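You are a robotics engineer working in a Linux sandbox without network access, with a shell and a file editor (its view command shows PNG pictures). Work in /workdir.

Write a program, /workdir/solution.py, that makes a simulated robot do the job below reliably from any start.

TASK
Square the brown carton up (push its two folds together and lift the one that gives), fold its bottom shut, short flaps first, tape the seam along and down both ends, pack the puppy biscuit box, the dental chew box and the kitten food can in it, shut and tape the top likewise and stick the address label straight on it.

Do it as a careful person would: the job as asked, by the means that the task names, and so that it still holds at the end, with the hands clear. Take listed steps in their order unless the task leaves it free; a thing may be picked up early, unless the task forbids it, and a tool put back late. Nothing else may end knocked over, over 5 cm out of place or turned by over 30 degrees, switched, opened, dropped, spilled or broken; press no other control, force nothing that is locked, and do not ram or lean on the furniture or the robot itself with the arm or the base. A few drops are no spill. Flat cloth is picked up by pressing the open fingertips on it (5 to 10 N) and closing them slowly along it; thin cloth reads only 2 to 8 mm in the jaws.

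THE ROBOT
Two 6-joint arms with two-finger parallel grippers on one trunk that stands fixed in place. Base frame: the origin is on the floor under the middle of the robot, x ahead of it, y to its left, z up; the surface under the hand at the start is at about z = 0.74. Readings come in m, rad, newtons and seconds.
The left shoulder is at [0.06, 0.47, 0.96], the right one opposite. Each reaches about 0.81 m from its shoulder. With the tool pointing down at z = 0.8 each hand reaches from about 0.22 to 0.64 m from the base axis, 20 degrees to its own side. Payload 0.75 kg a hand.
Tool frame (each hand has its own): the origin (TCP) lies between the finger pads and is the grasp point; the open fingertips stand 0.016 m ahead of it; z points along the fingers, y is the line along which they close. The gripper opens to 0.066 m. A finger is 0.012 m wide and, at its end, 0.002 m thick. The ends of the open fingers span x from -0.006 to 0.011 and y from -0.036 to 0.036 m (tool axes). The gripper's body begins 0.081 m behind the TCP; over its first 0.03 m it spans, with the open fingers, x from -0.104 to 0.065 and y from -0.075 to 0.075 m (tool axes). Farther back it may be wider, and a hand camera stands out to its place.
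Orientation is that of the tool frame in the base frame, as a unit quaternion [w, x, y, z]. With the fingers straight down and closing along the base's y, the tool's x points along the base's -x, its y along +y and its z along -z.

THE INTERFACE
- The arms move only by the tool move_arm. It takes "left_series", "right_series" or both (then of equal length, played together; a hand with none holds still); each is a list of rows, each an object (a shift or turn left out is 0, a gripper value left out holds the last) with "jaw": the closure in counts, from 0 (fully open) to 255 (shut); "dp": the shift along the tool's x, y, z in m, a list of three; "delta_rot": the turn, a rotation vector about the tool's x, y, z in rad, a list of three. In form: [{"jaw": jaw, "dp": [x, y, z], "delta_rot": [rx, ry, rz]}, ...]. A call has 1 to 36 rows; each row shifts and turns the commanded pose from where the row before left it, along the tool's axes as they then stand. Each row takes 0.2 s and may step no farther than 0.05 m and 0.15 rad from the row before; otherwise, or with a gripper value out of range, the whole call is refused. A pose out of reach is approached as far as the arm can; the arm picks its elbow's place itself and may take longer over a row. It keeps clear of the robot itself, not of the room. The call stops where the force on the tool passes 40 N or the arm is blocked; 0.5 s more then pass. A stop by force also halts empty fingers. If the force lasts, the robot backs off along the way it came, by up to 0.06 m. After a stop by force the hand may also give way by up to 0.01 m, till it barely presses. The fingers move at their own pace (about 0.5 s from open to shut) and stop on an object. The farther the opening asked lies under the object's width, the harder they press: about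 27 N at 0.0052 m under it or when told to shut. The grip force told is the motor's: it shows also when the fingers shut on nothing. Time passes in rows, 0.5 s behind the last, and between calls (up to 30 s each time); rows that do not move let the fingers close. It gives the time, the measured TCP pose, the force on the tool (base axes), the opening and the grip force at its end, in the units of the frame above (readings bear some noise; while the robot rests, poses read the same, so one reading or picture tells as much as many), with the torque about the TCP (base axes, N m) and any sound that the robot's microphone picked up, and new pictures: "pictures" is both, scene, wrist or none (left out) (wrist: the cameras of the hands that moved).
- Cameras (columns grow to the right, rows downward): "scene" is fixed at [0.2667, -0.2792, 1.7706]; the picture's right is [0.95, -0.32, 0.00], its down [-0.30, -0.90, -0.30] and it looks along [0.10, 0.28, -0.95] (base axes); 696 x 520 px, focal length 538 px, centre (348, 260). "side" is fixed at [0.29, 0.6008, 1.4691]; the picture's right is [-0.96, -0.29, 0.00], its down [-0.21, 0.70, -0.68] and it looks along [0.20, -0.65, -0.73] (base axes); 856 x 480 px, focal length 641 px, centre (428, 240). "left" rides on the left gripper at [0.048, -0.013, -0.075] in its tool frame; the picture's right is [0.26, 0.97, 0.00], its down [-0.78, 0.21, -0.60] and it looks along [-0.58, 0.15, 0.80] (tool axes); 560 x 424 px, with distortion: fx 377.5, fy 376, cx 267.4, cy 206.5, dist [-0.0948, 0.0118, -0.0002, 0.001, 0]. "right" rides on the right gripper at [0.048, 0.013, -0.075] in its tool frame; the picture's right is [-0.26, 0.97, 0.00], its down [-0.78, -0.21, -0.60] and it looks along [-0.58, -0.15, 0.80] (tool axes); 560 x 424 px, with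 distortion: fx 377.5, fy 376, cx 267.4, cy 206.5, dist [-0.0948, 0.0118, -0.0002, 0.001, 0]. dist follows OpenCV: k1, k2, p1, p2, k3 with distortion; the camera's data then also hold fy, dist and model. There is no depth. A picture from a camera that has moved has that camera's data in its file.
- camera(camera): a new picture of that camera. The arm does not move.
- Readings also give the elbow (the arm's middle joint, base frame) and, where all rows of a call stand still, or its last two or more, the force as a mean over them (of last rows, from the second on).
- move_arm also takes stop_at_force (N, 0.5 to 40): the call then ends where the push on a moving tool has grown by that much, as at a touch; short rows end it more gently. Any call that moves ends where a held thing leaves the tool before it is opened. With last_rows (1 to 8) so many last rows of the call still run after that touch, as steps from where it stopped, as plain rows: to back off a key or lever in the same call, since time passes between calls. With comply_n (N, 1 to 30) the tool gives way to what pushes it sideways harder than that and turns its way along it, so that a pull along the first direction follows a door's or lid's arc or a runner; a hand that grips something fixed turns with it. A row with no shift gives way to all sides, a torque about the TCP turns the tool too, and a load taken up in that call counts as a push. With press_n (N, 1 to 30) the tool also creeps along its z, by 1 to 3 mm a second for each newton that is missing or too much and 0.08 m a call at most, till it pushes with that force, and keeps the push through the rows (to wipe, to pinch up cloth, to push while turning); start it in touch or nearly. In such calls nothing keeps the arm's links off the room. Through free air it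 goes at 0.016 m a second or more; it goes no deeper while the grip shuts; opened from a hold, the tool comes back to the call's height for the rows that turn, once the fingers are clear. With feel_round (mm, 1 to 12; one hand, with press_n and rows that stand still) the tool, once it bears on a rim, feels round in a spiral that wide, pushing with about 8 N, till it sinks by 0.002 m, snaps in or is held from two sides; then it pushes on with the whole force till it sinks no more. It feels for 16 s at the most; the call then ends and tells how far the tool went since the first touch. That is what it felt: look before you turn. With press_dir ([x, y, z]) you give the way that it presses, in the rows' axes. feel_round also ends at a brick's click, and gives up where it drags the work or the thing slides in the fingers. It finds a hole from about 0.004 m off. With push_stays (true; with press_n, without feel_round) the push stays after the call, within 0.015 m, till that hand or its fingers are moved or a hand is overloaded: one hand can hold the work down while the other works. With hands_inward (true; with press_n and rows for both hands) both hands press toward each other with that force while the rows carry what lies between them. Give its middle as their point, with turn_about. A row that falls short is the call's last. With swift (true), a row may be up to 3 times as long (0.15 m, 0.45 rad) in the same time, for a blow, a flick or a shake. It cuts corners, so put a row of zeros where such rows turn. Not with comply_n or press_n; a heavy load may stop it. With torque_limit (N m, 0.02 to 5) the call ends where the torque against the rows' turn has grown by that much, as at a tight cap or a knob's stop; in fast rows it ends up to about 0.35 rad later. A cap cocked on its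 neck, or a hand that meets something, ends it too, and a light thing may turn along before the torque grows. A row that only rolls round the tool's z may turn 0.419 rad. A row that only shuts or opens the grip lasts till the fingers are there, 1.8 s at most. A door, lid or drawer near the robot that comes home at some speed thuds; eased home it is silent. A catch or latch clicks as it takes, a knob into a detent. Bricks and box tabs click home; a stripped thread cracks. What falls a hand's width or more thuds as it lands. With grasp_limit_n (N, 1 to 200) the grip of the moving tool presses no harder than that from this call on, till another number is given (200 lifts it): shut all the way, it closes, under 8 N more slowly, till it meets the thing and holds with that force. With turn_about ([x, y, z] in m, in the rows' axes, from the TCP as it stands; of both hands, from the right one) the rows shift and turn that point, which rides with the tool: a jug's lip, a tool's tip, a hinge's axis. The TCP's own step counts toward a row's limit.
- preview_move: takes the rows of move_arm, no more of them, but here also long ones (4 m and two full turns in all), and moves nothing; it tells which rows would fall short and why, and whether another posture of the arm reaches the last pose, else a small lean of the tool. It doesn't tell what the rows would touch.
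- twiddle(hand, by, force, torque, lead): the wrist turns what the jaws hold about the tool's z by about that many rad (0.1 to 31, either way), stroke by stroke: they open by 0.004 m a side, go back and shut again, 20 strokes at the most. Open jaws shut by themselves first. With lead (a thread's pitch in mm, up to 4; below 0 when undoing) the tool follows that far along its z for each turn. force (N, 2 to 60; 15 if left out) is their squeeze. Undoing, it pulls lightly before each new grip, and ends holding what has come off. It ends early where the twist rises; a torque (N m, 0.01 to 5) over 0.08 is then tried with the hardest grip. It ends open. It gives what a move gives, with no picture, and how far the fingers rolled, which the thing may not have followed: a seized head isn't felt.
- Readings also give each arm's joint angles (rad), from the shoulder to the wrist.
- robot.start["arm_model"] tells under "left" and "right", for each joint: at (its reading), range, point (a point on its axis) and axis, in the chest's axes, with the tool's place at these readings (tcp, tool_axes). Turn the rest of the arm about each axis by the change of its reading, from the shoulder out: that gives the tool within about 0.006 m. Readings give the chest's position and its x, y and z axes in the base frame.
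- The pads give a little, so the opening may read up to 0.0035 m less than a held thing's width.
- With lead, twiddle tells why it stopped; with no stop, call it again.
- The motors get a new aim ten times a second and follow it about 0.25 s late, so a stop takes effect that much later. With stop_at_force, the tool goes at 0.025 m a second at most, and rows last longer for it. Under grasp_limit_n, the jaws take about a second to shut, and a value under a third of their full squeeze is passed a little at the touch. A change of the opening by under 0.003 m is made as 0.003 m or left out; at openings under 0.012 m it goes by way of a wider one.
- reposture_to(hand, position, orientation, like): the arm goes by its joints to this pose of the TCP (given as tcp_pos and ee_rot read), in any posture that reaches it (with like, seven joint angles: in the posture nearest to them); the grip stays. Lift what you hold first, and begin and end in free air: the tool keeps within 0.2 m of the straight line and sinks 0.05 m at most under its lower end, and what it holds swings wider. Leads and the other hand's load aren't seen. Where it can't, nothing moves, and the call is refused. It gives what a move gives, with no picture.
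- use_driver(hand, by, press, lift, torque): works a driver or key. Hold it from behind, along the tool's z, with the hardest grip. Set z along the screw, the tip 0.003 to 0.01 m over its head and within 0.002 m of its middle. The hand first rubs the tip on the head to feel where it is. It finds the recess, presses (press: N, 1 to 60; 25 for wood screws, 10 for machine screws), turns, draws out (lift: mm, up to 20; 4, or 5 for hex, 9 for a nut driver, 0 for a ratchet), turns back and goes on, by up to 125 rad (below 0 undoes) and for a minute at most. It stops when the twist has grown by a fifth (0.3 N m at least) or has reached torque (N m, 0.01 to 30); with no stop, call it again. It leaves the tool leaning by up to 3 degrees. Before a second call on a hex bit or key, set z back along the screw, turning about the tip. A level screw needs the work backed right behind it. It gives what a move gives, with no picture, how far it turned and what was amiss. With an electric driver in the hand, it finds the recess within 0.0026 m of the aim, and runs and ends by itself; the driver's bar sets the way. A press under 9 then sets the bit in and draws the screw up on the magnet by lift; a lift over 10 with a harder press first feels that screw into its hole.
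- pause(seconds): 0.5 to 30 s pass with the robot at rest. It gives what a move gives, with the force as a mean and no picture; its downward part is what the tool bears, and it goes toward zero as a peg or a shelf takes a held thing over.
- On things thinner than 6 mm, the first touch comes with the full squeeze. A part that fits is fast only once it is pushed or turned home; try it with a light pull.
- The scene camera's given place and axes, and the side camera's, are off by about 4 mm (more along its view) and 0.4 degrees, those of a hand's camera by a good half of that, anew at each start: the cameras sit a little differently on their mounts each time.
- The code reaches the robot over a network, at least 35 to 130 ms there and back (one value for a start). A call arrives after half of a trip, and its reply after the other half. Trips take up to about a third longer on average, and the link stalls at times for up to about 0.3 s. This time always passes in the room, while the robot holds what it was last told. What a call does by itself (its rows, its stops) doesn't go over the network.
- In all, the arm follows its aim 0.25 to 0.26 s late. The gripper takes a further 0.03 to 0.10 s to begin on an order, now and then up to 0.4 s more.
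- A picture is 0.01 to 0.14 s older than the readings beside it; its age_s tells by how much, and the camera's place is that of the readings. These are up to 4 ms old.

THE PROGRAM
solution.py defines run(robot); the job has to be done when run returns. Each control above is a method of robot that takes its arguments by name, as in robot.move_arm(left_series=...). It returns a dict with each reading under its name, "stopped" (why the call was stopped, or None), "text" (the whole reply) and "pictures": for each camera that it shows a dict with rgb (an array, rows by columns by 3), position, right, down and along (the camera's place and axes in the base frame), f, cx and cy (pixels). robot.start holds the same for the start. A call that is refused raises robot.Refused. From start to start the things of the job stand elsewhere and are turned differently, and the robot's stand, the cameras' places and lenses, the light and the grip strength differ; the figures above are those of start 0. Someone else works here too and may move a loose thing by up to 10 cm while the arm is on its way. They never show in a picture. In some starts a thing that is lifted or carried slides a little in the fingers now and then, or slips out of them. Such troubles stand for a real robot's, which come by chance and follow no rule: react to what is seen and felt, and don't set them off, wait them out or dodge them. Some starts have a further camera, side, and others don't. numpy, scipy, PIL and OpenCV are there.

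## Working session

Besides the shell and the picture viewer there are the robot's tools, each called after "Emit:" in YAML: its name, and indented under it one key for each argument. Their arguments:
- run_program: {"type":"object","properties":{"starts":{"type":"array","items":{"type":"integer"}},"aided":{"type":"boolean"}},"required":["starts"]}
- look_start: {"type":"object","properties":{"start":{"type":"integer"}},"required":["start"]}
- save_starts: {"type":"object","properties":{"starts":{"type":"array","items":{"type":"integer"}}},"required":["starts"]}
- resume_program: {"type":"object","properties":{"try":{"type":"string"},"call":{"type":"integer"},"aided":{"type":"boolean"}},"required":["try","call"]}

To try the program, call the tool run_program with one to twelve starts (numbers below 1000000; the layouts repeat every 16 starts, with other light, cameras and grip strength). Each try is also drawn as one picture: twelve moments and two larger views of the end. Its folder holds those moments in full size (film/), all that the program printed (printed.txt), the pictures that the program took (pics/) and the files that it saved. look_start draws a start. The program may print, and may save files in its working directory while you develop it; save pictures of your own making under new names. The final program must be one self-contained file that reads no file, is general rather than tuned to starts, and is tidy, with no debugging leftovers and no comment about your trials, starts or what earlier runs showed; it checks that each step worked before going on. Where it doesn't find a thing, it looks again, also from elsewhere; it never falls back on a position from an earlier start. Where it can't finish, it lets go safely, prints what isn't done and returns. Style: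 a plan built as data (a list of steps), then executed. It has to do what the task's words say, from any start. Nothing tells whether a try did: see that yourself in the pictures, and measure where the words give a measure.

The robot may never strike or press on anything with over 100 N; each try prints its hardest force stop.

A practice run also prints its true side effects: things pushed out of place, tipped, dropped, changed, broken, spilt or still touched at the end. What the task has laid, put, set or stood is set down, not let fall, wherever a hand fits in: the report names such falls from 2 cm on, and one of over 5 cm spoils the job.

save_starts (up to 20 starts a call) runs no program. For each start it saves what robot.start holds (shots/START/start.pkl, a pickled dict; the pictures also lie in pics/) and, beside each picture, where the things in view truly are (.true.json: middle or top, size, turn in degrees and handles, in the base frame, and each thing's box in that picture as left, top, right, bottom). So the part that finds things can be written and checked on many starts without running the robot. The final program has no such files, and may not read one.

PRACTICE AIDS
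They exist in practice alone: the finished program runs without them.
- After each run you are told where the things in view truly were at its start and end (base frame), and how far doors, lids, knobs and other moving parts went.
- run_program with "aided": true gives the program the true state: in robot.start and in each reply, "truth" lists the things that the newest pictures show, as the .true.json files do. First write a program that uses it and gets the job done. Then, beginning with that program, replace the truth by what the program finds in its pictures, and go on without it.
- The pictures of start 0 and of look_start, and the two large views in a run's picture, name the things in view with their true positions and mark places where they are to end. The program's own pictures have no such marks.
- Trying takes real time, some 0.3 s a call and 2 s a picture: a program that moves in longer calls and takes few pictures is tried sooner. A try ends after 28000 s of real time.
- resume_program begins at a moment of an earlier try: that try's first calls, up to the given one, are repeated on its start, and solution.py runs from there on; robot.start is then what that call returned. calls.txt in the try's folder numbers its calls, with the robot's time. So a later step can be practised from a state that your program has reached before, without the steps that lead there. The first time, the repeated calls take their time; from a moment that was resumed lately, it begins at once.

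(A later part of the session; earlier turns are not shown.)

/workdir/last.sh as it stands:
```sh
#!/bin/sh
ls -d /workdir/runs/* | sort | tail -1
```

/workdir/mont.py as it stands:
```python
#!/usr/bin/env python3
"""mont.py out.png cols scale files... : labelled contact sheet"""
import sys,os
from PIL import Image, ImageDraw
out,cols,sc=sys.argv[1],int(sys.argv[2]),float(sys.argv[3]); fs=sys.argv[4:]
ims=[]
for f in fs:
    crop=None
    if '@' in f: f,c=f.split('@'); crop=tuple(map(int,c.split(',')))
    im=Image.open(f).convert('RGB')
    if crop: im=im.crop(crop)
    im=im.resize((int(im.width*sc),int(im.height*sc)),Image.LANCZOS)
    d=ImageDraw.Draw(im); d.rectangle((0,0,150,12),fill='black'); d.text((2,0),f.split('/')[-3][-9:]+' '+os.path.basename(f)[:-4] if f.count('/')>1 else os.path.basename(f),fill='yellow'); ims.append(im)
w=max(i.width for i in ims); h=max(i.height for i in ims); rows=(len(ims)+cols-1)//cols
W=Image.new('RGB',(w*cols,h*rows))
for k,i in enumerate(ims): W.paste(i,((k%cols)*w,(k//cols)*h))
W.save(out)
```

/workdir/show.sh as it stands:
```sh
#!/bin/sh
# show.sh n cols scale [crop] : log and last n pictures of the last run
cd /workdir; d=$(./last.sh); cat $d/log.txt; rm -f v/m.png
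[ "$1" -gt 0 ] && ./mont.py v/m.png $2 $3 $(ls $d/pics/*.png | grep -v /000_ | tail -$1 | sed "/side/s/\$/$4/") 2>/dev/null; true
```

Emit:
resume_program:
  try: "runs/054_start0"
  call: 66
  aided: true

```text
start 0: the program ran to its end; ended at 203 s after 18 calls; force stops 0; side effects: wj carton left is still touched; picture: runs/055_start0/film.png
truly, at the start (base frame, m): brown carton middle [0.46, -0.113, 0.742], turned -90.0 degrees; puppy biscuit box middle [0.445, 0.137, 0.759], turned -86.0 degrees; brown carton inside top [0.415, -0.113, 0.828], turned -90.0 degrees; dental chew box middle [0.316, 0.192, 0.756], turned 68.0 degrees; kitten food can middle [0.369, 0.095, 0.759], turned -88.0 degrees; address label middle [0.575, 0.147, 0.815], turned -90.0 degrees; brown carton left bottom flap middle [0.37, -0.077, 0.749], turned to 0.0 degrees (shut 90.0, open 0.0); brown carton front bottom flap middle [0.366, -0.113, 0.742], turned to 0.0 degrees (shut 90.0, open 0.0); brown carton left wall middle [0.46, -0.077, 0.749], turned to 2.0 degrees (shut 90.0, open 0.0); orange ball middle [0.327, 0.301, 0.762], turned -90.0 degrees; brown carton back bottom flap middle [0.366, -0.282, 0.752], turned to 0.0 degrees (shut 90.0, open 0.0); blue ball middle [0.389, 0.301, 0.762], turned -90.0 degrees; brown carton back wall middle [0.46, -0.282, 0.752], turned to 178.0 degrees (shut 90.0, open 0.0); brown carton left top flap middle [0.55, -0.077, 0.749], turned to 0.0 degrees (shut 90.0, open 0.0); brown carton front top flap middle [0.554, -0.113, 0.742], turned to 0.0 degrees (shut 90.0, open 0.0); thumb nut middle [0.47, 0.27, 0.747], turned -90.0 degrees
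truly, at the end (base frame, m): brown carton middle [0.43, -0.101, 0.876], turned -77.0 degrees; puppy biscuit box middle [0.434, 0.099, 0.759], turned -87.0 degrees; brown carton inside top [0.515, -0.082, 0.921], turned -77.0 degrees; dental chew box middle [0.316, 0.192, 0.756], turned 68.0 degrees; kitten food can middle [0.369, 0.095, 0.759], turned -88.0 degrees; address label middle [0.575, 0.147, 0.815], turned -90.0 degrees; brown carton right bottom flap middle [0.543, -0.209, 0.966], turned to 0.8 degrees (shut 90.0, open 0.0); brown carton left wall middle [0.49, 0.028, 0.876], turned to 84.4 degrees (shut 90.0, open 0.0); brown carton left bottom flap middle [0.49, 0.028, 0.966], turned to -0.0 degrees (shut 90.0, open 0.0); brown carton right wall middle [0.543, -0.209, 0.876], turned to 84.4 degrees (shut 90.0, open 0.0); brown carton left top flap middle [0.49, 0.028, 0.787], turned to -0.0 degrees (shut 90.0, open 0.0); brown carton front bottom flap middle [0.431, -0.101, 0.97], turned to 1.1 degrees (shut 90.0, open 0.0); brown carton back bottom flap middle [0.603, -0.08, 0.97], turned to 0.0 degrees (shut 90.0, open 0.0); brown carton front top flap middle [0.43, -0.101, 0.783], turned to -0.5 degrees (shut 90.0, open 0.0); brown carton right top flap middle [0.543, -0.21, 0.787], turned to 0.0 degrees (shut 90.0, open 0.0); brown carton back wall middle [0.603, -0.08, 0.876], turned to 95.6 degrees (shut 90.0, open 0.0)
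truly, parts that move: brown carton left bottom flap turns from 90 (shut) to 0 (open) degrees: 0 at the start, 0 to 0 on the way, -0 at the end; brown carton front bottom flap turns from 90 (shut) to 0 (open) degrees: 0 at the start, 0 to 1.1 on the way, 1.1 at the end; brown carton left wall turns from 90 (shut) to 0 (open) degrees: 2 at the start, 2 to 89.4 on the way, 84.4 at the end; brown carton back bottom flap turns from 90 (shut) to 0 (open) degrees: 0 at the start, 0 to 0.2 on the way, 0 at the end; brown carton back wall turns from 90 (shut) to 0 (open) degrees: 178 at the start, 90.6 to 178 on the way, 95.6 at the end; brown carton left top flap turns from 90 (shut) to 0 (open) degrees: 0 at the start, 0 to 0 on the way, -0 at the end; brown carton front top flap turns from 90 (shut) to 0 (open) degrees: 0 at the start, -0.5 to 0.9 on the way, -0.5 at the end; brown carton right wall turns from 90 (shut) to 0 (open) degrees: 89.4 at the start, 84.3 to 89.4 on the way, 84.4 at the end
```

```bash
/workdir/show.sh 2 3 0.9 @250,0,700,400
```

```text
{'name': 'brown carton right bottom flap', 'centre': [0.513, -0.284, 0.966], 'handles': [[0.485, -0.284, 1.001]], 'moves': 'turns', 'axis': [-1.0, 0.0, 0.0], 'pivot': [0.513, -0.284, 0.923], 'now': 0.0, 'shut_open': [90.0, 0.0]}
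[array([0.192, 0.366, 1.313, 0.438, 1.391, 1.699]), array([ 0.192,  0.366,  1.313, -2.703, -1.391, -1.442])] [-0.296  0.445  1.989  1.372  1.739 -0.88 ]
[69] a0 t=172.2 C[0.416, -0.163, 0.876] yaw-86.0 tilt90 bw=94.6 lw=85.4 rw=85.4 
      r tip[ 0.512 -0.292  0.992] e[-1. -2.  1.] r[-0.1 -0.1  0.4] F[-4.9 -0.8 -1.2] w0.0
[70] a10 t=173.2 C[0.417, -0.153, 0.876] yaw-85.0 tilt90 bw=94.6 lw=85.4 rw=85.4 
      r tip[ 0.514 -0.281  0.992] e[ 1. -3.  1.] r[-0.2 -0.   0.2] F[-4.7 -2.2 -1.5] w0.0
[71] a20 t=174.4 C[0.418, -0.143, 0.876] yaw-84.0 tilt90 bw=94.6 lw=85.4 rw=85.4 
      r tip[ 0.513 -0.269  0.99 ] e[ 0. -2.  1.] r[-0.1 -0.1  0.2] F[-4.5 -1.3 -0.5] w0.0
[72] a30 t=175.4 C[0.418, -0.132, 0.876] yaw-84.0 tilt90 bw=94.7 lw=85.3 rw=85.3 
      r tip[ 0.515 -0.258  0.986] e[ 2. -3.  1.] r[-0.1 -0.1 -0.1] F[-3.2 -1.7 -0.4] w0.0
[73] a45 t=176.6 C[0.419, -0.117, 0.876] yaw-83.0 tilt90 bw=94.7 lw=85.3 rw=85.3 
      r tip[ 0.516 -0.242  0.977] e[ 3. -2.  2.] r[ 0.  -0.6 -0. ] F[-1.4 -0.3  0.9] w0.0
[74] a60 t=177.8 C[0.419, -0.108, 0.876] yaw-83.0 tilt90 bw=94.7 lw=85.3 rw=85.3 
      r tip[ 0.514 -0.232  0.963] e[ 1. -4.  0.] r[-0.  -0.4 -0.1] F[ 0.8 -0.5  1.1] w0.0
[75] a75 t=179.1 C[0.42, -0.102, 0.876] yaw-82.0 tilt90 bw=94.7 lw=85.3 rw=85.3 
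      r tip[ 0.515 -0.225  0.947] e[ 2. -5.  0.] r[-0.2 -0.3 -0.3] F[ 1.2 -1.4  0.8] w0.0
[76] a90 t=180.3 C[0.427, -0.102, 0.876] yaw-79.0 tilt90 bw=94.7 lw=85.3 rw=85.3 
      r tip[ 0.515 -0.222  0.929] e[ 2. -6. -0.] r[-0.1 -0.4 -0.1] F[ 1.1 -0.8  0.9] w0.0
[78] back t=183.5 C[0.427, -0.102, 0.876] yaw-79.0 tilt90 bw=94.7 lw=85.3 rw=85.3 
      r tip[ 0.514 -0.258  0.988] e[ 1. -3.  3.] r[ 0.1 -0.6 -0.1] F[ 0.6  0.7 -2.2] w0.0
[79] again t=188.1 C[0.435, -0.1, 0.876] yaw-78.0 tilt90 btf=7.1 bw=95.7 lw=84.3 rw=84.3 
      r tip[ 0.526 -0.218  0.92 ] e[12.  9. 36.] r[ 3.1 -3.6 -0.5] F[ 0.8  0.5 26.9] w0.0
[80] back t=191.6 C[0.43, -0.101, 0.876] yaw-77.0 tilt90 bw=95.6 lw=84.4 rw=84.4 
      r tip[ 0.513 -0.23   0.966] e[ 0. -2.  4.] r[ 0.3 -0.4  0.1] F[ 0.   0.2 -1.5] w0.0
[82] wait t=202.8 C[0.43, -0.101, 0.876] yaw-77.0 tilt90 bw=95.6 lw=84.4 rw=84.4 
```

```bash
cd /workdir; ls; ls exp src; cat mk.sh show.sh last.sh; cat src/a_base.py src/b_cam.py src/c_arm.py src/d_motion.py
```

```text
__pycache__
exp
last.sh
mk.sh
mont.py
pics
runs
shots
show.sh
solution.py
src
start0
v
exp:
ba.py
ba0.py
camerr.py
e1.py
e10.py
e11.py
e12.py
e13.py
e14.py
e15.py
e16.py
e17.py
e18.py
e19.py
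e2.py
e20.py
e21.py
e22.py
e23.py
e24.py
e25.py
e26.py
e27.py
e28.py
e29.py
e3.py
e30.py
e31.py
e32.py
e33.py
e34.py
e35.py
e36.py
e37.py
e38.py
e39.py
e4.py
e40.py
e41.py
e5.py
e6.py
e7.py
e8.py
e9.py
fitf.py
fitg.py
fith.py
fitk.py
grip.py
off.py
plot.py
sfm.py
xlib.py
ylib.py

src:
a_base.py
b_cam.py
c_arm.py
d_motion.py
#!/bin/sh
# mk.sh exp [run call]
cd /workdir; cat src/[a-w]_*.py > solution.py
python3 - "$2" "$3" >> solution.py <<'PY'
import sys,pickle,glob,base64
if sys.argv[1]:
    g=sys.argv[1]; g=g if '_' in g else '%03d_*'%int(g)
    d=pickle.load(open(glob.glob('runs/'+g)[0]+'/state.pkl','rb'))
    e=[e for e in d if e[0]<=int(sys.argv[2])][-1]
    print('import pickle,base64; STATE0=pickle.loads(base64.b64decode(%r)); N0=%s'%(base64.b64encode(pickle.dumps(e[1])),sys.argv[2]))
else: print('STATE0=None; N0=0')
PY
cat exp/grip.py exp/ylib.py exp/$1.py >> solution.py; python3 -m py_compile solution.py
#!/bin/sh
# show.sh n cols scale [crop] : log and last n pictures of the last run
cd /workdir; d=$(./last.sh); cat $d/log.txt; rm -f v/m.png
[ "$1" -gt 0 ] && ./mont.py v/m.png $2 $3 $(ls $d/pics/*.png | grep -v /000_ | tail -$1 | sed "/side/s/\$/$4/") 2>/dev/null; true
#!/bin/sh
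ls -d /workdir/runs/* | sort | tail -1
import math
import numpy as np
import cv2
from scipy.spatial.transform import Rotation
from scipy.optimize import least_squares

X, Y, Z = np.eye(3)
HANDS = ("left", "right")
rad, deg = np.radians, np.degrees


def vec(*a):
    return np.array(a, float)


def unit(v):
    v = np.asarray(v, float)
    return v / np.linalg.norm(v)


def rot(v):
    """Rotation matrix of a rotation vector."""
    return cv2.Rodrigues(np.asarray(v, float))[0]


def rotvec(R):
    return Rotation.from_matrix(R).as_rotvec()


def from_quat(q):
    return Rotation.from_quat([q[1], q[2], q[3], q[0]]).as_matrix()


def to_quat(R):
    x, y, z, w = Rotation.from_matrix(R).as_quat()
    return [float(w), float(x), float(y), float(z)]


def pose(p=(0, 0, 0), R=None):
    T = np.eye(4)
    T[:3, 3] = p
    if R is not None:
        T[:3, :3] = R
    return T


def inv(T):
    return pose(-T[:3, :3].T @ T[:3, 3], T[:3, :3].T)


def apply(T, pts):
    return np.asarray(pts, float) @ T[:3, :3].T + T[:3, 3]


def aim(z, y=None, x=None):
    """Tool axes with the fingers along z and the tool's y (or x) as near as may be to the one given."""
    z = unit(z)
    if y is not None:
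        x = unit(np.cross(y, z))
    else:
        x = unit(np.asarray(x, float) - z * np.dot(x, z))
    return np.column_stack([x, np.cross(z, x), z])


def between(A, B, s):
    return pose(A[:3, 3] + s * (B[:3, 3] - A[:3, 3]), A[:3, :3] @ rot(s * rotvec(A[:3, :3].T @ B[:3, :3])))


def gap(A, B):
    return np.linalg.norm(B[:3, 3] - A[:3, 3]), np.linalg.norm(rotvec(A[:3, :3].T @ B[:3, :3]))


def wrap(a, period=2 * math.pi):
    return (a + period / 2) % period - period / 2


class View:
    """A picture with its camera: T is the camera's pose (right, down, along) in the base frame."""

    def __init__(self, data):
        self.rgb = np.asarray(data["rgb"], np.uint8) if "rgb" in data else None
        u, _, vt = np.linalg.svd(np.column_stack([data["right"], data["down"], data["along"]]))
        self.T = pose(data["position"], u @ vt)
        self.f = vec(data["f"], data.get("fy", data["f"]))
        self.c = vec(data["cx"], data["cy"])
        self.dist = np.asarray(data.get("dist", np.zeros(5)), float)

    def project(self, pts, T=None):
        T = self.T if T is None else T
        q = (np.asarray(pts, float) - T[:3, 3]) @ T[:3, :3]
        n = q[..., :2] / np.maximum(q[..., 2:], 1e-3)
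        r2 = np.minimum((n * n).sum(-1, keepdims=True), 2.0)
        return n * (1 + self.dist[0] * r2 + self.dist[1] * r2 * r2) * self.f + self.c

    def rays(self, px, T=None):
        T = self.T if T is None else T
        d = (np.asarray(px, float) - self.c) / self.f
        n = d
        for _ in range(6):
            r2 = (n * n).sum(-1, keepdims=True)
            n = d / (1 + self.dist[0] * r2 + self.dist[1] * r2 * r2)
        return np.concatenate([n, np.ones(n.shape[:-1] + (1,))], -1) @ T[:3, :3].T

    def on_level(self, px, z, T=None):
        T = self.T if T is None else T
        d = self.rays(px, T)
        return T[:3, 3] + d * ((z - T[2, 3]) / d[..., 2:])


SHOULDER = {"left": vec(0.06, 0.47, 0.96), "right": vec(0.06, -0.47, 0.96)}
MIRROR = {"left": vec(-1, 1, 1, -1, 1, -1), "right": np.ones(6)}
UPPER, UPPER_BEND, FORE, HAND = 0.3059, 0.1974, 0.3, 0.1998
LIMITS = np.array([[-3.05, 3.05], [-1.81, 1.22], [0.035, 3.1], [-3.05, 3.05], [-1.83, 2.19], [-3.05, 3.05]])


def rz(a):
    c, s = math.cos(a), math.sin(a)
    return np.array([[c, -s, 0], [s, c, 0], [0, 0, 1.0]])


def ry(a):
    c, s = math.cos(a), math.sin(a)
    return np.array([[c, 0, s], [0, 1.0, 0], [-s, 0, c]])


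def rx(a):
    c, s = math.cos(a), math.sin(a)
    return np.array([[1.0, 0, 0], [0, c, -s], [0, s, c]])


def forward(hand, q):
    """Tool pose, elbow and wrist for six joint angles (counted as on the right arm)."""
    elbow = SHOULDER[hand] + UPPER * (rz(q[0]) @ ry(q[1] + UPPER_BEND))[:, 2]
    R = rz(q[0]) @ ry(q[1] + q[2])
    wrist = elbow + FORE * R[:, 2]
    R = R @ rz(q[3]) @ ry(q[4]) @ rz(q[5])
    return pose(wrist + HAND * R[:, 2], R), elbow, wrist


def postures(hand, T):
    """The elbow-up joint angles that give a tool pose: none, or one for each way of bending the wrist."""
    w = T[:3, 3] - HAND * T[:3, 2] - SHOULDER[hand]
    d = np.linalg.norm(w)
    if not 0.1 < d < UPPER + FORE - 0.001:
        return []
    q0 = math.atan2(w[1], w[0])
    lean = math.atan2(math.hypot(w[0], w[1]), w[2]) - math.acos((UPPER ** 2 + d * d - FORE ** 2) / (2 * UPPER * d))
    q1 = lean - UPPER_BEND
    q2 = math.acos((d * d - UPPER ** 2 - FORE ** 2) / (2 * UPPER * FORE)) + UPPER_BEND
    M = (rz(q0) @ ry(q1 + q2)).T @ T[:3, :3]
    a, b, c = math.atan2(M[1, 2], M[0, 2]), math.acos(np.clip(M[2, 2], -1, 1)), math.atan2(M[2, 1], -M[2, 0])
    return [vec(q0, q1, q2, a, b, c), vec(q0, q1, q2, wrap(a + math.pi), -b, wrap(c + math.pi))]


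def slack(q):
    """How far the joints are from their nearest limit."""
    return float(min((q - LIMITS[:, 0]).min(), (LIMITS[:, 1] - q).min()))


TIP = 0.016
TABLE = 0.74
OPEN, SHUT = 0.066, 0.0
STIFFNESS = vec(80, 225, 165, 65, 85, 28)
FRICTION = vec(4.2, 4.0, 4.0, 2.0, 1.8, 4.8) / 1000
FRICTION_PER_LOAD = vec(0, 0.48, 0.4, 0, 0, 0)
SAG = np.array([[0, 11, 0, 0, 0, 0], [0, 24, 19, 0, 0, 0], [0, 19, 9, 35, 24, 0]]) / 1000


class Failure(Exception):
    """A step could not be done."""


def tip(point, R):
    """The tool pose with axes R whose fingertips are at the point."""
    return pose(np.asarray(point, float) - TIP * R[:, 2], R)


def shifted(T, by):
    return pose(T[:3, 3] + by, T[:3, :3])


def levers(hand, q):
    """The tool pose and a function that gives the joint torques of a force at a point."""
    T, elbow, wrist = forward(hand, q)
    level, fore = rz(q[0])[:, 1], rz(q[0]) @ ry(q[1] + q[2])
    axes = np.array([Z, level, level, fore[:, 2], (fore @ rz(q[3]))[:, 1], T[:3, 2]])
    pivots = np.array([SHOULDER[hand], SHOULDER[hand], elbow, wrist, wrist, wrist])
    return T, (elbow, wrist, T[:3, 3]), lambda point, force: (np.cross(point - pivots, force) * axes).sum(1)


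class Arm:
    """One soft arm. It leads each wanted pose by the sag and the friction of its joints, and by the wanted push."""

    def __init__(self, hand, reading):
        self.hand = hand
        self.zero, self.flex, self.play = np.zeros((3, 6))
        self.way, self.trim = np.zeros((2, 6))
        self.push, self.load, self.opening = np.zeros(3), (0.0, np.zeros(3)), OPEN
        self.read(reading)
        self.sent = self.read_pose
        self.stay()

    def read(self, reading):
        h = self.hand
        self.read_pose = pose(reading[h + "_tcp_pos"], from_quat(reading[h + "_ee_rot"]))
        self.joints = np.array(reading[h + "_joint angles"])[[0, 1, 3, 4, 5, 6]] * MIRROR[h]
        self.force, self.width = np.array(reading[h + "_wrist_force"]), reading[h + "_width"]

    def weight_lag(self, q):
        T, points, torque = levers(self.hand, q)
        lag = sum(sag * torque(point, Z) for sag, point in zip(SAG, points))
        return lag + torque(apply(T, self.load[1]), 9.81 * self.load[0] * Z) / STIFFNESS

    def error(self, q):
        """How far the joints truly stand from their readings."""
        lag = self.weight_lag(q)
        return self.zero - self.flex * lag - self.play * np.tanh(lag / 0.0005)

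    @property
    def pose(self):
        return forward(self.hand, self.joints + self.error(self.joints))[0]

    @property
    def tip(self):
        return apply(self.pose, TIP * Z)

    def stay(self):
        """Want the pose that the arm has now."""
        self.q, self.goal, self.push = self.joints + self.error(self.joints), self.pose, np.zeros(3)

    def follow(self, T, q):
        """The joint angles for a pose, going on from q."""
        near = [q + wrap(p - q) for p in postures(self.hand, T)]
        near = min(near, key=lambda p: np.abs(p - q).sum()) if near else None
        if near is None or slack(near) < 0.01:
            raise Failure(f"the {self.hand} arm cannot reach {T[:3, 3].round(3)}")
        return near

    def lead(self, q, way, push):
        """The pose to command so that the joints come to q and the fingertips push as wanted."""
        T, _, torque = levers(self.hand, q)
        lag = self.weight_lag(q)
        lag = lag + way * (FRICTION + FRICTION_PER_LOAD * np.abs(lag)) + torque(apply(T, TIP * Z), push) / STIFFNESS
        return forward(self.hand, q - self.error(q) + lag + self.trim)[0]

    def track(self, stations):
        """The arm's states (goal, q, way, push, sent) along a list of (pose, push)."""
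        states, q, way = [], self.q, self.way
        for T, push in stations:
            q, last = self.follow(T, q), q
            way = np.clip(way + (q - last) / 0.002, -1, 1)
            states.append((T, q, way, push, self.lead(q, way, push)))
        return states


class Robot:
    """Both arms and the cameras."""

    def __init__(self, link):
        self.link, self.reading = link, link.start
        self.arm = {hand: Arm(hand, link.start) for hand in HANDS}
        self.left, self.right = self.arm["left"], self.arm["right"]

    def take(self, reading):
        self.reading = reading
        for arm in self.arm.values():
            arm.read(reading)

    def move(self, left=(), right=(), push=None, jaws=None, speed=0.025, turn=0.1, **options):
        """Take the hands through their poses together. push and jaws give a hand its push (N) and its opening (m).

        Both hands get rows in every call, since an idle one would let its push go. Returns why it stopped, or None.
        """
        paths = {h: [self.arm[h].goal] + ([p] if isinstance(p, np.ndarray) else list(p))
                 for h, p in zip(HANDS, (left, right))}
        legs = max(2, *map(len, paths.values()))
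        paths = {h: p + p[-1:] * (legs - len(p)) for h, p in paths.items()}
        pushes = {h: (a.push, np.asarray((push or {}).get(h, a.push), float)) for h, a in self.arm.items()}
        stations = {h: [] for h in HANDS}
        for leg in range(legs - 1):
            gaps = [gap(p[leg], p[leg + 1]) for p in paths.values()]
            rows = max(max(d / speed, a / turn) for d, a in gaps)
            if leg == 0:
                rows = max(rows, *(np.linalg.norm(b - a) / 4 for a, b in pushes.values()))
            rows = max(1, math.ceil(rows - 1e-6))
            for s in np.arange(1, rows + 1) / rows:
                for h, (a, b) in pushes.items():
                    stations[h].append((between(paths[h][leg], paths[h][leg + 1], s), b if leg else a + s * (b - a)))
        states = {h: self.arm[h].track(stations[h]) for h in HANDS}
        for hand, opening in (jaws or {}).items():
            self.arm[hand].opening = opening
        for first in range(0, len(states["left"]), 36):
            stopped = self.play({h: s[first:first + 36] for h, s in states.items()}, options)
            if stopped:
                return stopped
        return None

    def play(self, states, options):
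        series = {}
        for hand, arm in self.arm.items():
            poses = [arm.sent] + [state[-1] for state in states[hand]]
            steps = [inv(A) @ B for A, B in zip(poses, poses[1:])]
            jaw = int(round(255 * (1 - arm.opening / OPEN)))
            series[hand + "_series"] = [{"jaw": jaw, "dp": D[:3, 3].round(7).tolist(),
                                         "delta_rot": rotvec(D[:3, :3]).round(7).tolist()} for D in steps]
        self.take(self.link.move_arm(**series, **options))
        stopped = self.reading["stopped"] or ("fell short" if "approached as far" in self.reading["text"] else None)
        for hand, arm in self.arm.items():
            if stopped:
                arm.sent = arm.read_pose
                arm.stay()
            else:
                arm.goal, arm.q, arm.way, arm.push, arm.sent = states[hand][-1]
        return stopped

    def settle(self, *hands, within=0.001):
        """In free air: trim away what the joints still lack of their goal."""
        for _ in range(3):
            off = [self.arm[h] for h in hands if gap(self.arm[h].pose, self.arm[h].goal)[0] > within]
            if not off:
                return
            for arm in off:
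                lack = arm.q - arm.joints - arm.error(arm.joints)
                arm.trim += lack
                arm.way = np.where(np.abs(lack) > 0.0016, np.sign(lack), arm.way)
            self.move()

    def anchor(self, hand, T=None):
        """In free air: go to a pose by the joints, after which the commanded pose is known exactly."""
        arm = self.arm[hand]
        T = arm.goal if T is None else T
        q = arm.follow(T, arm.q)
        arm.way, arm.trim, arm.push = np.clip(arm.way + (q - arm.q) / 0.002, -1, 1), np.zeros(6), np.zeros(3)
        sent = arm.lead(q, arm.way, arm.push)
        like = np.insert(q * MIRROR[hand], 2, 0.0).tolist()
        self.take(self.link.reposture_to(hand=hand, position=sent[:3, 3].tolist(), orientation=to_quat(sent[:3, :3]),
                                         like=like))
        arm.goal, arm.q, arm.sent = T, q, sent
```

```bash
cd /workdir; cat exp/ylib.py exp/grip.py exp/off.py; cat exp/e41.py; cat exp/e40.py
```

```text
np.set_printoptions(suppress=True, precision=3, linewidth=200)
import pickle, builtins
_log=open('log.txt','w')
def print(*a,**k):
    builtins.print(*a,file=_log,**k); _log.flush()
STATE=[]
class Link:
    def __init__(s,robot): s._r=robot; s.start=robot.start; s.n=N0; s.Refused=robot.Refused; s.last=robot.start
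    def __getattr__(s,name):
        f=getattr(s._r,name)
        def call(**k):
            r=f(**k); s.n+=1
            if 'truth' in r and name!='camera': s.last=r
            for l in r['text'].split('\n'):
                if name!='camera' and ':' in l and not any(w in l.split(':')[0] for w in ('time','tcp_pos','ee_rot','wrist_force','moment','width','finger_force','joint angles','elbow','chest','allow a turn','stops so far','mean force','truth')): print('   TXT',s.n,l[:170])
            return r
        return call
class Bot(Robot):
    def __init__(s,robot):
        Robot.__init__(s,Link(robot))
        if STATE0:
            for h in HANDS: s.arm[h].__dict__.update(STATE0[h]); s.arm[h].read(robot.start)
            s.mem=STATE0.get('mem',{})
        else: s.mem={}
    def dump(s):
        STATE.append((s.link.n,{**{h:dict(s.arm[h].__dict__) for h in HANDS},'mem':s.mem})); STATE[-1]=pickle.loads(pickle.dumps(STATE[-1])); pickle.dump(STATE,open('state.pkl','wb'))
    def play(s,*a):
        r=Robot.play(s,*a); s.dump(); return r
    def anchor(s,*a):
        Robot.anchor(s,*a); s.dump()
    def go(s,tag=None,soft=False,**k):
        r=s.move(**k)
        if r and not soft: s.tell('STOP '+str(r)); raise Failure(r)
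        if tag is not None: s.tell(tag,[h for h in HANDS if h in k or np.any(s.arm[h].push) or h in k.get('jaws',{})])
        return r
    def tell(s,tag,hs=HANDS):
        print(f"[{s.link.n}] {tag} t={s.reading['time']}", s.carton())
        for h in hs:
            a=s.arm[h]; M=a.pose; T=a.goal
            print(f"      {h[0]} tip{a.tip} e{np.round(1000*(M[:3,3]-T[:3,3]))} r{np.round(deg(rotvec(M[:3,:3]@T[:3,:3].T)),1)} F{a.force} w{a.width}")
    def truth(s): return {t['name']:t for t in s.link.last.get('truth',[])}
    def carton(s):
        T=s.truth(); o=''
        if 'brown carton' in T: c=T['brown carton']; o=f"C{c['centre']} yaw{c['yaw']} tilt{c['tilt']} "
        for n,t in sorted(T.items()):
            if n.startswith('brown carton') and 'now' in t and ('wall' in n or abs(t['now'])>1.5): o+=''.join(w[0] for w in n.split()[2:])+f"={t['now']:.1f} "
        return o
    def cam(s,*cs):
        for c in cs: r=s.link.camera(camera=c)
        return r
    def wait(s,t,tag='wait'):
        for i in range(int(t/7.2)+1):
            s.move(left=[s.left.goal]*max(1,min(36,int((t-7.2*i)/0.2))))
        s.tell(tag,())
def up(T,*d): return shifted(T,vec(*d))
def mount(h):
    s=1 if h=='left' else -1
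    u,_,vt=np.linalg.svd(np.array([[0.2588*s,0.9659,0],[-0.776,0.208*s,-0.596],[-0.5757,0.1543*s,0.803]]).T)
    return pose([0.048,-0.013*s,-0.075],u@vt)
def jpath(arm,T):
    "poses along a straight line in joint space"
    c=[q for q in postures(arm.hand,T) if slack(q)>0.02]
    if not c: raise Failure(f'no posture {arm.hand} {T[:3,3]}')
    q1=min(c,key=lambda q:np.abs(q-arm.q).sum()); n=int(np.abs(q1-arm.q).max()/0.06)+1
    return [forward(arm.hand,arm.q+(q1-arm.q)*i/n)[0] for i in range(1,n)]+[T]
def run(robot):
    try: main(Bot(robot))
    except Failure as e: print('FAIL',e)
Z0={'left':vec(15.17,-4.95,-2.27,-29.08,21.53,-30.16)/1000,'right':vec(1.39,-9.27,7.67,12.01,-14.95,42.18)/1000}
def cal0(b):
    for h in HANDS: b.arm[h].zero=Z0[h]; b.arm[h].stay()
def jgo(b,tag=None,**k):
    for h in HANDS:
        if h in k: k[h]=jpath(b.arm[h],k[h])
    return b.go(tag=tag,**k)
def gunt(b):
    t=b.truth().get('red tape gun'); return None if t is None else {k:t[k] for k in t if k in('centre','yaw','tilt','handles','foot_top_z')}
ROLLER=vec(0.238,-0.031,0)
def gun_at(roller,lead,travel):
    t=unit(travel); u=-Z*math.cos(lead)-t*math.sin(lead); w=np.cross(-Z,-t); v=np.cross(w,u)
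    R=np.column_stack([u,v,w]); return pose(np.asarray(roller)-R@ROLLER,R)
def names(b,skip=('brown carton',)):
    return {n:{k:v for k,v in t.items() if k!='name' and k!='box'} for n,t in b.truth().items() if 'tape' in n or 'strip' in n}
def flap(b,name):
    return b.truth().get('brown carton '+name)
def box_pts(x,y,z,step=0.01):
    g=[np.linspace(a,b,max(2,int(math.ceil((b-a)/step))+1)) for a,b in (x,y,z)]
    P=np.stack(np.meshgrid(*g,indexing='ij'),-1); m=np.ones(P.shape[:3],bool); m[1:-1,1:-1,1:-1]=False
    return P[m]
def finger_pts(w):
    P=[]
    for z in np.arange(0.016,-0.076,-0.005):
        hx=min(0.003+(0.016-z)*0.32,0.023); t=min(0.002+(0.016-z)*0.37,0.025)
        for s in (1,-1): P+=[(x,s*(w/2+y),z) for x in (-hx,0,hx) for y in (0,t)]
    return np.array(P)
def body_pts(h):
    s=-0.013 if h=='left' else 0.013
    return np.vstack([box_pts((-0.035,0.022),(-0.075,0.075),(-0.098,-0.073)),box_pts((0.02,0.062),(s-0.012,s+0.012),(-0.09,-0.068)),
      box_pts((-0.04,0.02),(-0.022,0.022),(-0.135,-0.098)),box_pts((-0.105,-0.04),(-0.027,0.027),(-0.14,-0.097)),box_pts((-0.032,0.032),(-0.032,0.032),(-0.215,-0.135))])
BODY={h:body_pts(h) for h in HANDS}
def arm_pts(h,T,w=0.0,q=None,fingers=True):
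    P=[apply(T,BODY[h])]
    if fingers: P.append(apply(T,finger_pts(w)))
    if q is not None:
        _,e,wr=forward(h,q); R=aim(wr-e,x=[0.01,0.02,1]); P.append(apply(pose(wr,R),box_pts((-0.035,0.035),(-0.035,0.035),(-0.3,0.0),0.025)))
    return np.vstack(P)
def best_q(h,T):
    c=[q for q in postures(h,T) if slack(q)>0.03 and q[4]>0]
    return c[0] if c else None
def stand_gap(P):
    e=np.column_stack([P[:,0]-0.172,P[:,2]-0.833])
    return e.max(1).min()
# offline helpers
import sys,pickle,glob
sys.path.insert(0,'/workdir/exp')
for f in ('a_base','b_cam','c_arm','d_motion'): exec(open(f'/workdir/src/{f}.py').read())
np.set_printoptions(suppress=True,precision=4,linewidth=200)
def mount(h):
    s=1 if h=='left' else -1
    u,_,vt=np.linalg.svd(np.array([[0.2588*s,0.9659,0],[-0.776,0.208*s,-0.596],[-0.5757,0.1543*s,0.803]]).T)
    return pose([0.048,-0.013*s,-0.075],u@vt)
M0={'left':pose(vec(-1.1,0.06,-3.96)/1000,rot(vec(4.52,4.09,-1.12)/1000)),'right':pose(vec(4.02,-0.16,2.78)/1000,rot(vec(-2.23,-2.13,2.25)/1000))}
def wview(v,h):
    V=View(v['pic']); V.T=v['T']@mount(h)@M0[h]; return V
def ortho(V,z,x0,x1,y0,y1,res=0.0005,grid=0.01):
    xs=np.arange(x0,x1,res); ys=np.arange(y1,y0,-res)
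    P=np.stack(np.broadcast_arrays(xs[None],ys[:,None],z),-1); m=V.project(P).astype(np.float32)
    im=cv2.remap(V.rgb,m[...,0],m[...,1],cv2.INTER_CUBIC)
    if grid:
        for x in np.arange(math.ceil(x0/grid)*grid,x1,grid):
            for y in np.arange(math.ceil(y0/grid)*grid,y1,grid):
                big=abs(round(x/0.05)*0.05-x)<1e-6 and abs(round(y/0.05)*0.05-y)<1e-6
                c=(int(round((x-x0)/res)),int(round((y1-y)/res)))
                cv2.circle(im,c,2 if big else 0,(0,255,255),-1)
                if big: cv2.putText(im,f'{x:.2f},{y:.2f}',c,0,0.3,(0,255,255))
    return im
def save(im,f='/workdir/v/m.png'): cv2.imwrite(f,im[...,::-1])
def tri(obs):
    A=np.zeros((3,3)); b=np.zeros(3)
    for V,px in obs:
        d=unit(V.rays(px)); M=np.eye(3)-np.outer(d,d); A+=M; b+=M@V.T[:3,3]
    p=np.linalg.solve(A,b); return p,[float(np.linalg.norm(V.project(p)-px).round(1)) for V,px in obs]
exec(open('/workdir/exp/grip.py').read())
def main(b):
    f=flap(b,'right bottom flap'); print(f)
    n=unit(np.cross(f['axis'],Z)); n=n*np.sign(n[1]); P=vec(*f['pivot'])
    R=aim(-Z+n*0.47,x=n)
    def at(a,r=0.068,out=0.0):
        a=rad(a); d=Z*math.cos(a)+n*math.sin(a); m=Z*math.sin(a)-n*math.cos(a)
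        return tip(P+r*d+m*(0.006+out),R)
    b.go(right=up(b.right.goal,0,-0.05,0.1),jaws={'right':0},left=up(b.left.goal,0,0.03,0.03))
    print(postures('right',at(0)),b.right.q)
    jgo(b,right=at(0,out=0.03))
    for a in (0,10,20,30,45,60,75,90):
        b.go(f'a{a}',right=at(a),speed=0.006)
    b.cam('side')
    b.go('back',right=[at(a) for a in (75,60,45,30)],speed=0.006)
    b.go('again',right=[at(a) for a in (45,60,75,90,105,120,130)],speed=0.006)
    b.go('back',right=[at(a) for a in (120,105,90,75,60)],speed=0.006); b.wait(10); b.cam('side')
def main(b):
    def walls():
        T=b.truth(); return [vec(*T['brown carton %s wall'%s]['centre']) for s in ('left','right')]
    cl,cr=walls(); n0=unit(cl-cr); c0=(cl+cr)/2+Z*0.015
    def both(c,a,yaw,d=0):
        n=rz(yaw)@n0
        RL=aim(-n-Z*0.18,x=-Z); RR=rot(n*a)@aim(n,x=-Z)
        return tip(c+n*(0.124+d),RL), tip(c-n*(0.124+d),RR)
    b.go(left=up(b.left.goal,0,0.02,0),right=up(b.right.goal,0,-0.02,0),push={'left':0*Y,'right':0*Y},soft=True)
    l,r=both(c0,0,0,0.02); b.go(left=l,right=r,jaws={'right':0.05})
    l,r=both(c0,0,0); b.go('touch',left=l,right=r,speed=0.005)
    b.go('squeeze',push={'left':-4*Y,'right':4*Y})
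    P=[both(c0+vec(-0.03*s,0.04*s,0.085*min(1,s*2.5+0.1)),rad(90)*max(0,s-0.1)/0.9,0) for s in np.linspace(0.1,1,10)]
    b.go('45',left=[p[0] for p in P[:5]],right=[p[1] for p in P[:5]],speed=0.01,turn=0.06); b.cam('side')
    b.go('90',left=[p[0] for p in P[5:]],right=[p[1] for p in P[5:]],speed=0.01,turn=0.06); b.cam('side')
    c=c0+vec(-0.03,0.04,0); c[2]=0.877
    l,r=both(c,rad(90),0); b.go('down',left=l,right=r,speed=0.006)
    b.go('relax',push={'left':0*Y,'right':0*Y},soft=True)
    l,r=both(c,rad(90),0,0.03); print(b.go('off',left=l,right=r,speed=0.008,soft=True)); print(b.go('off',left=l,right=r,speed=0.008,soft=True)); b.cam('side')
    print({n[13:]:t['centre'] for n,t in b.truth().items() if 'carton' in n and 'centre' in t})
```

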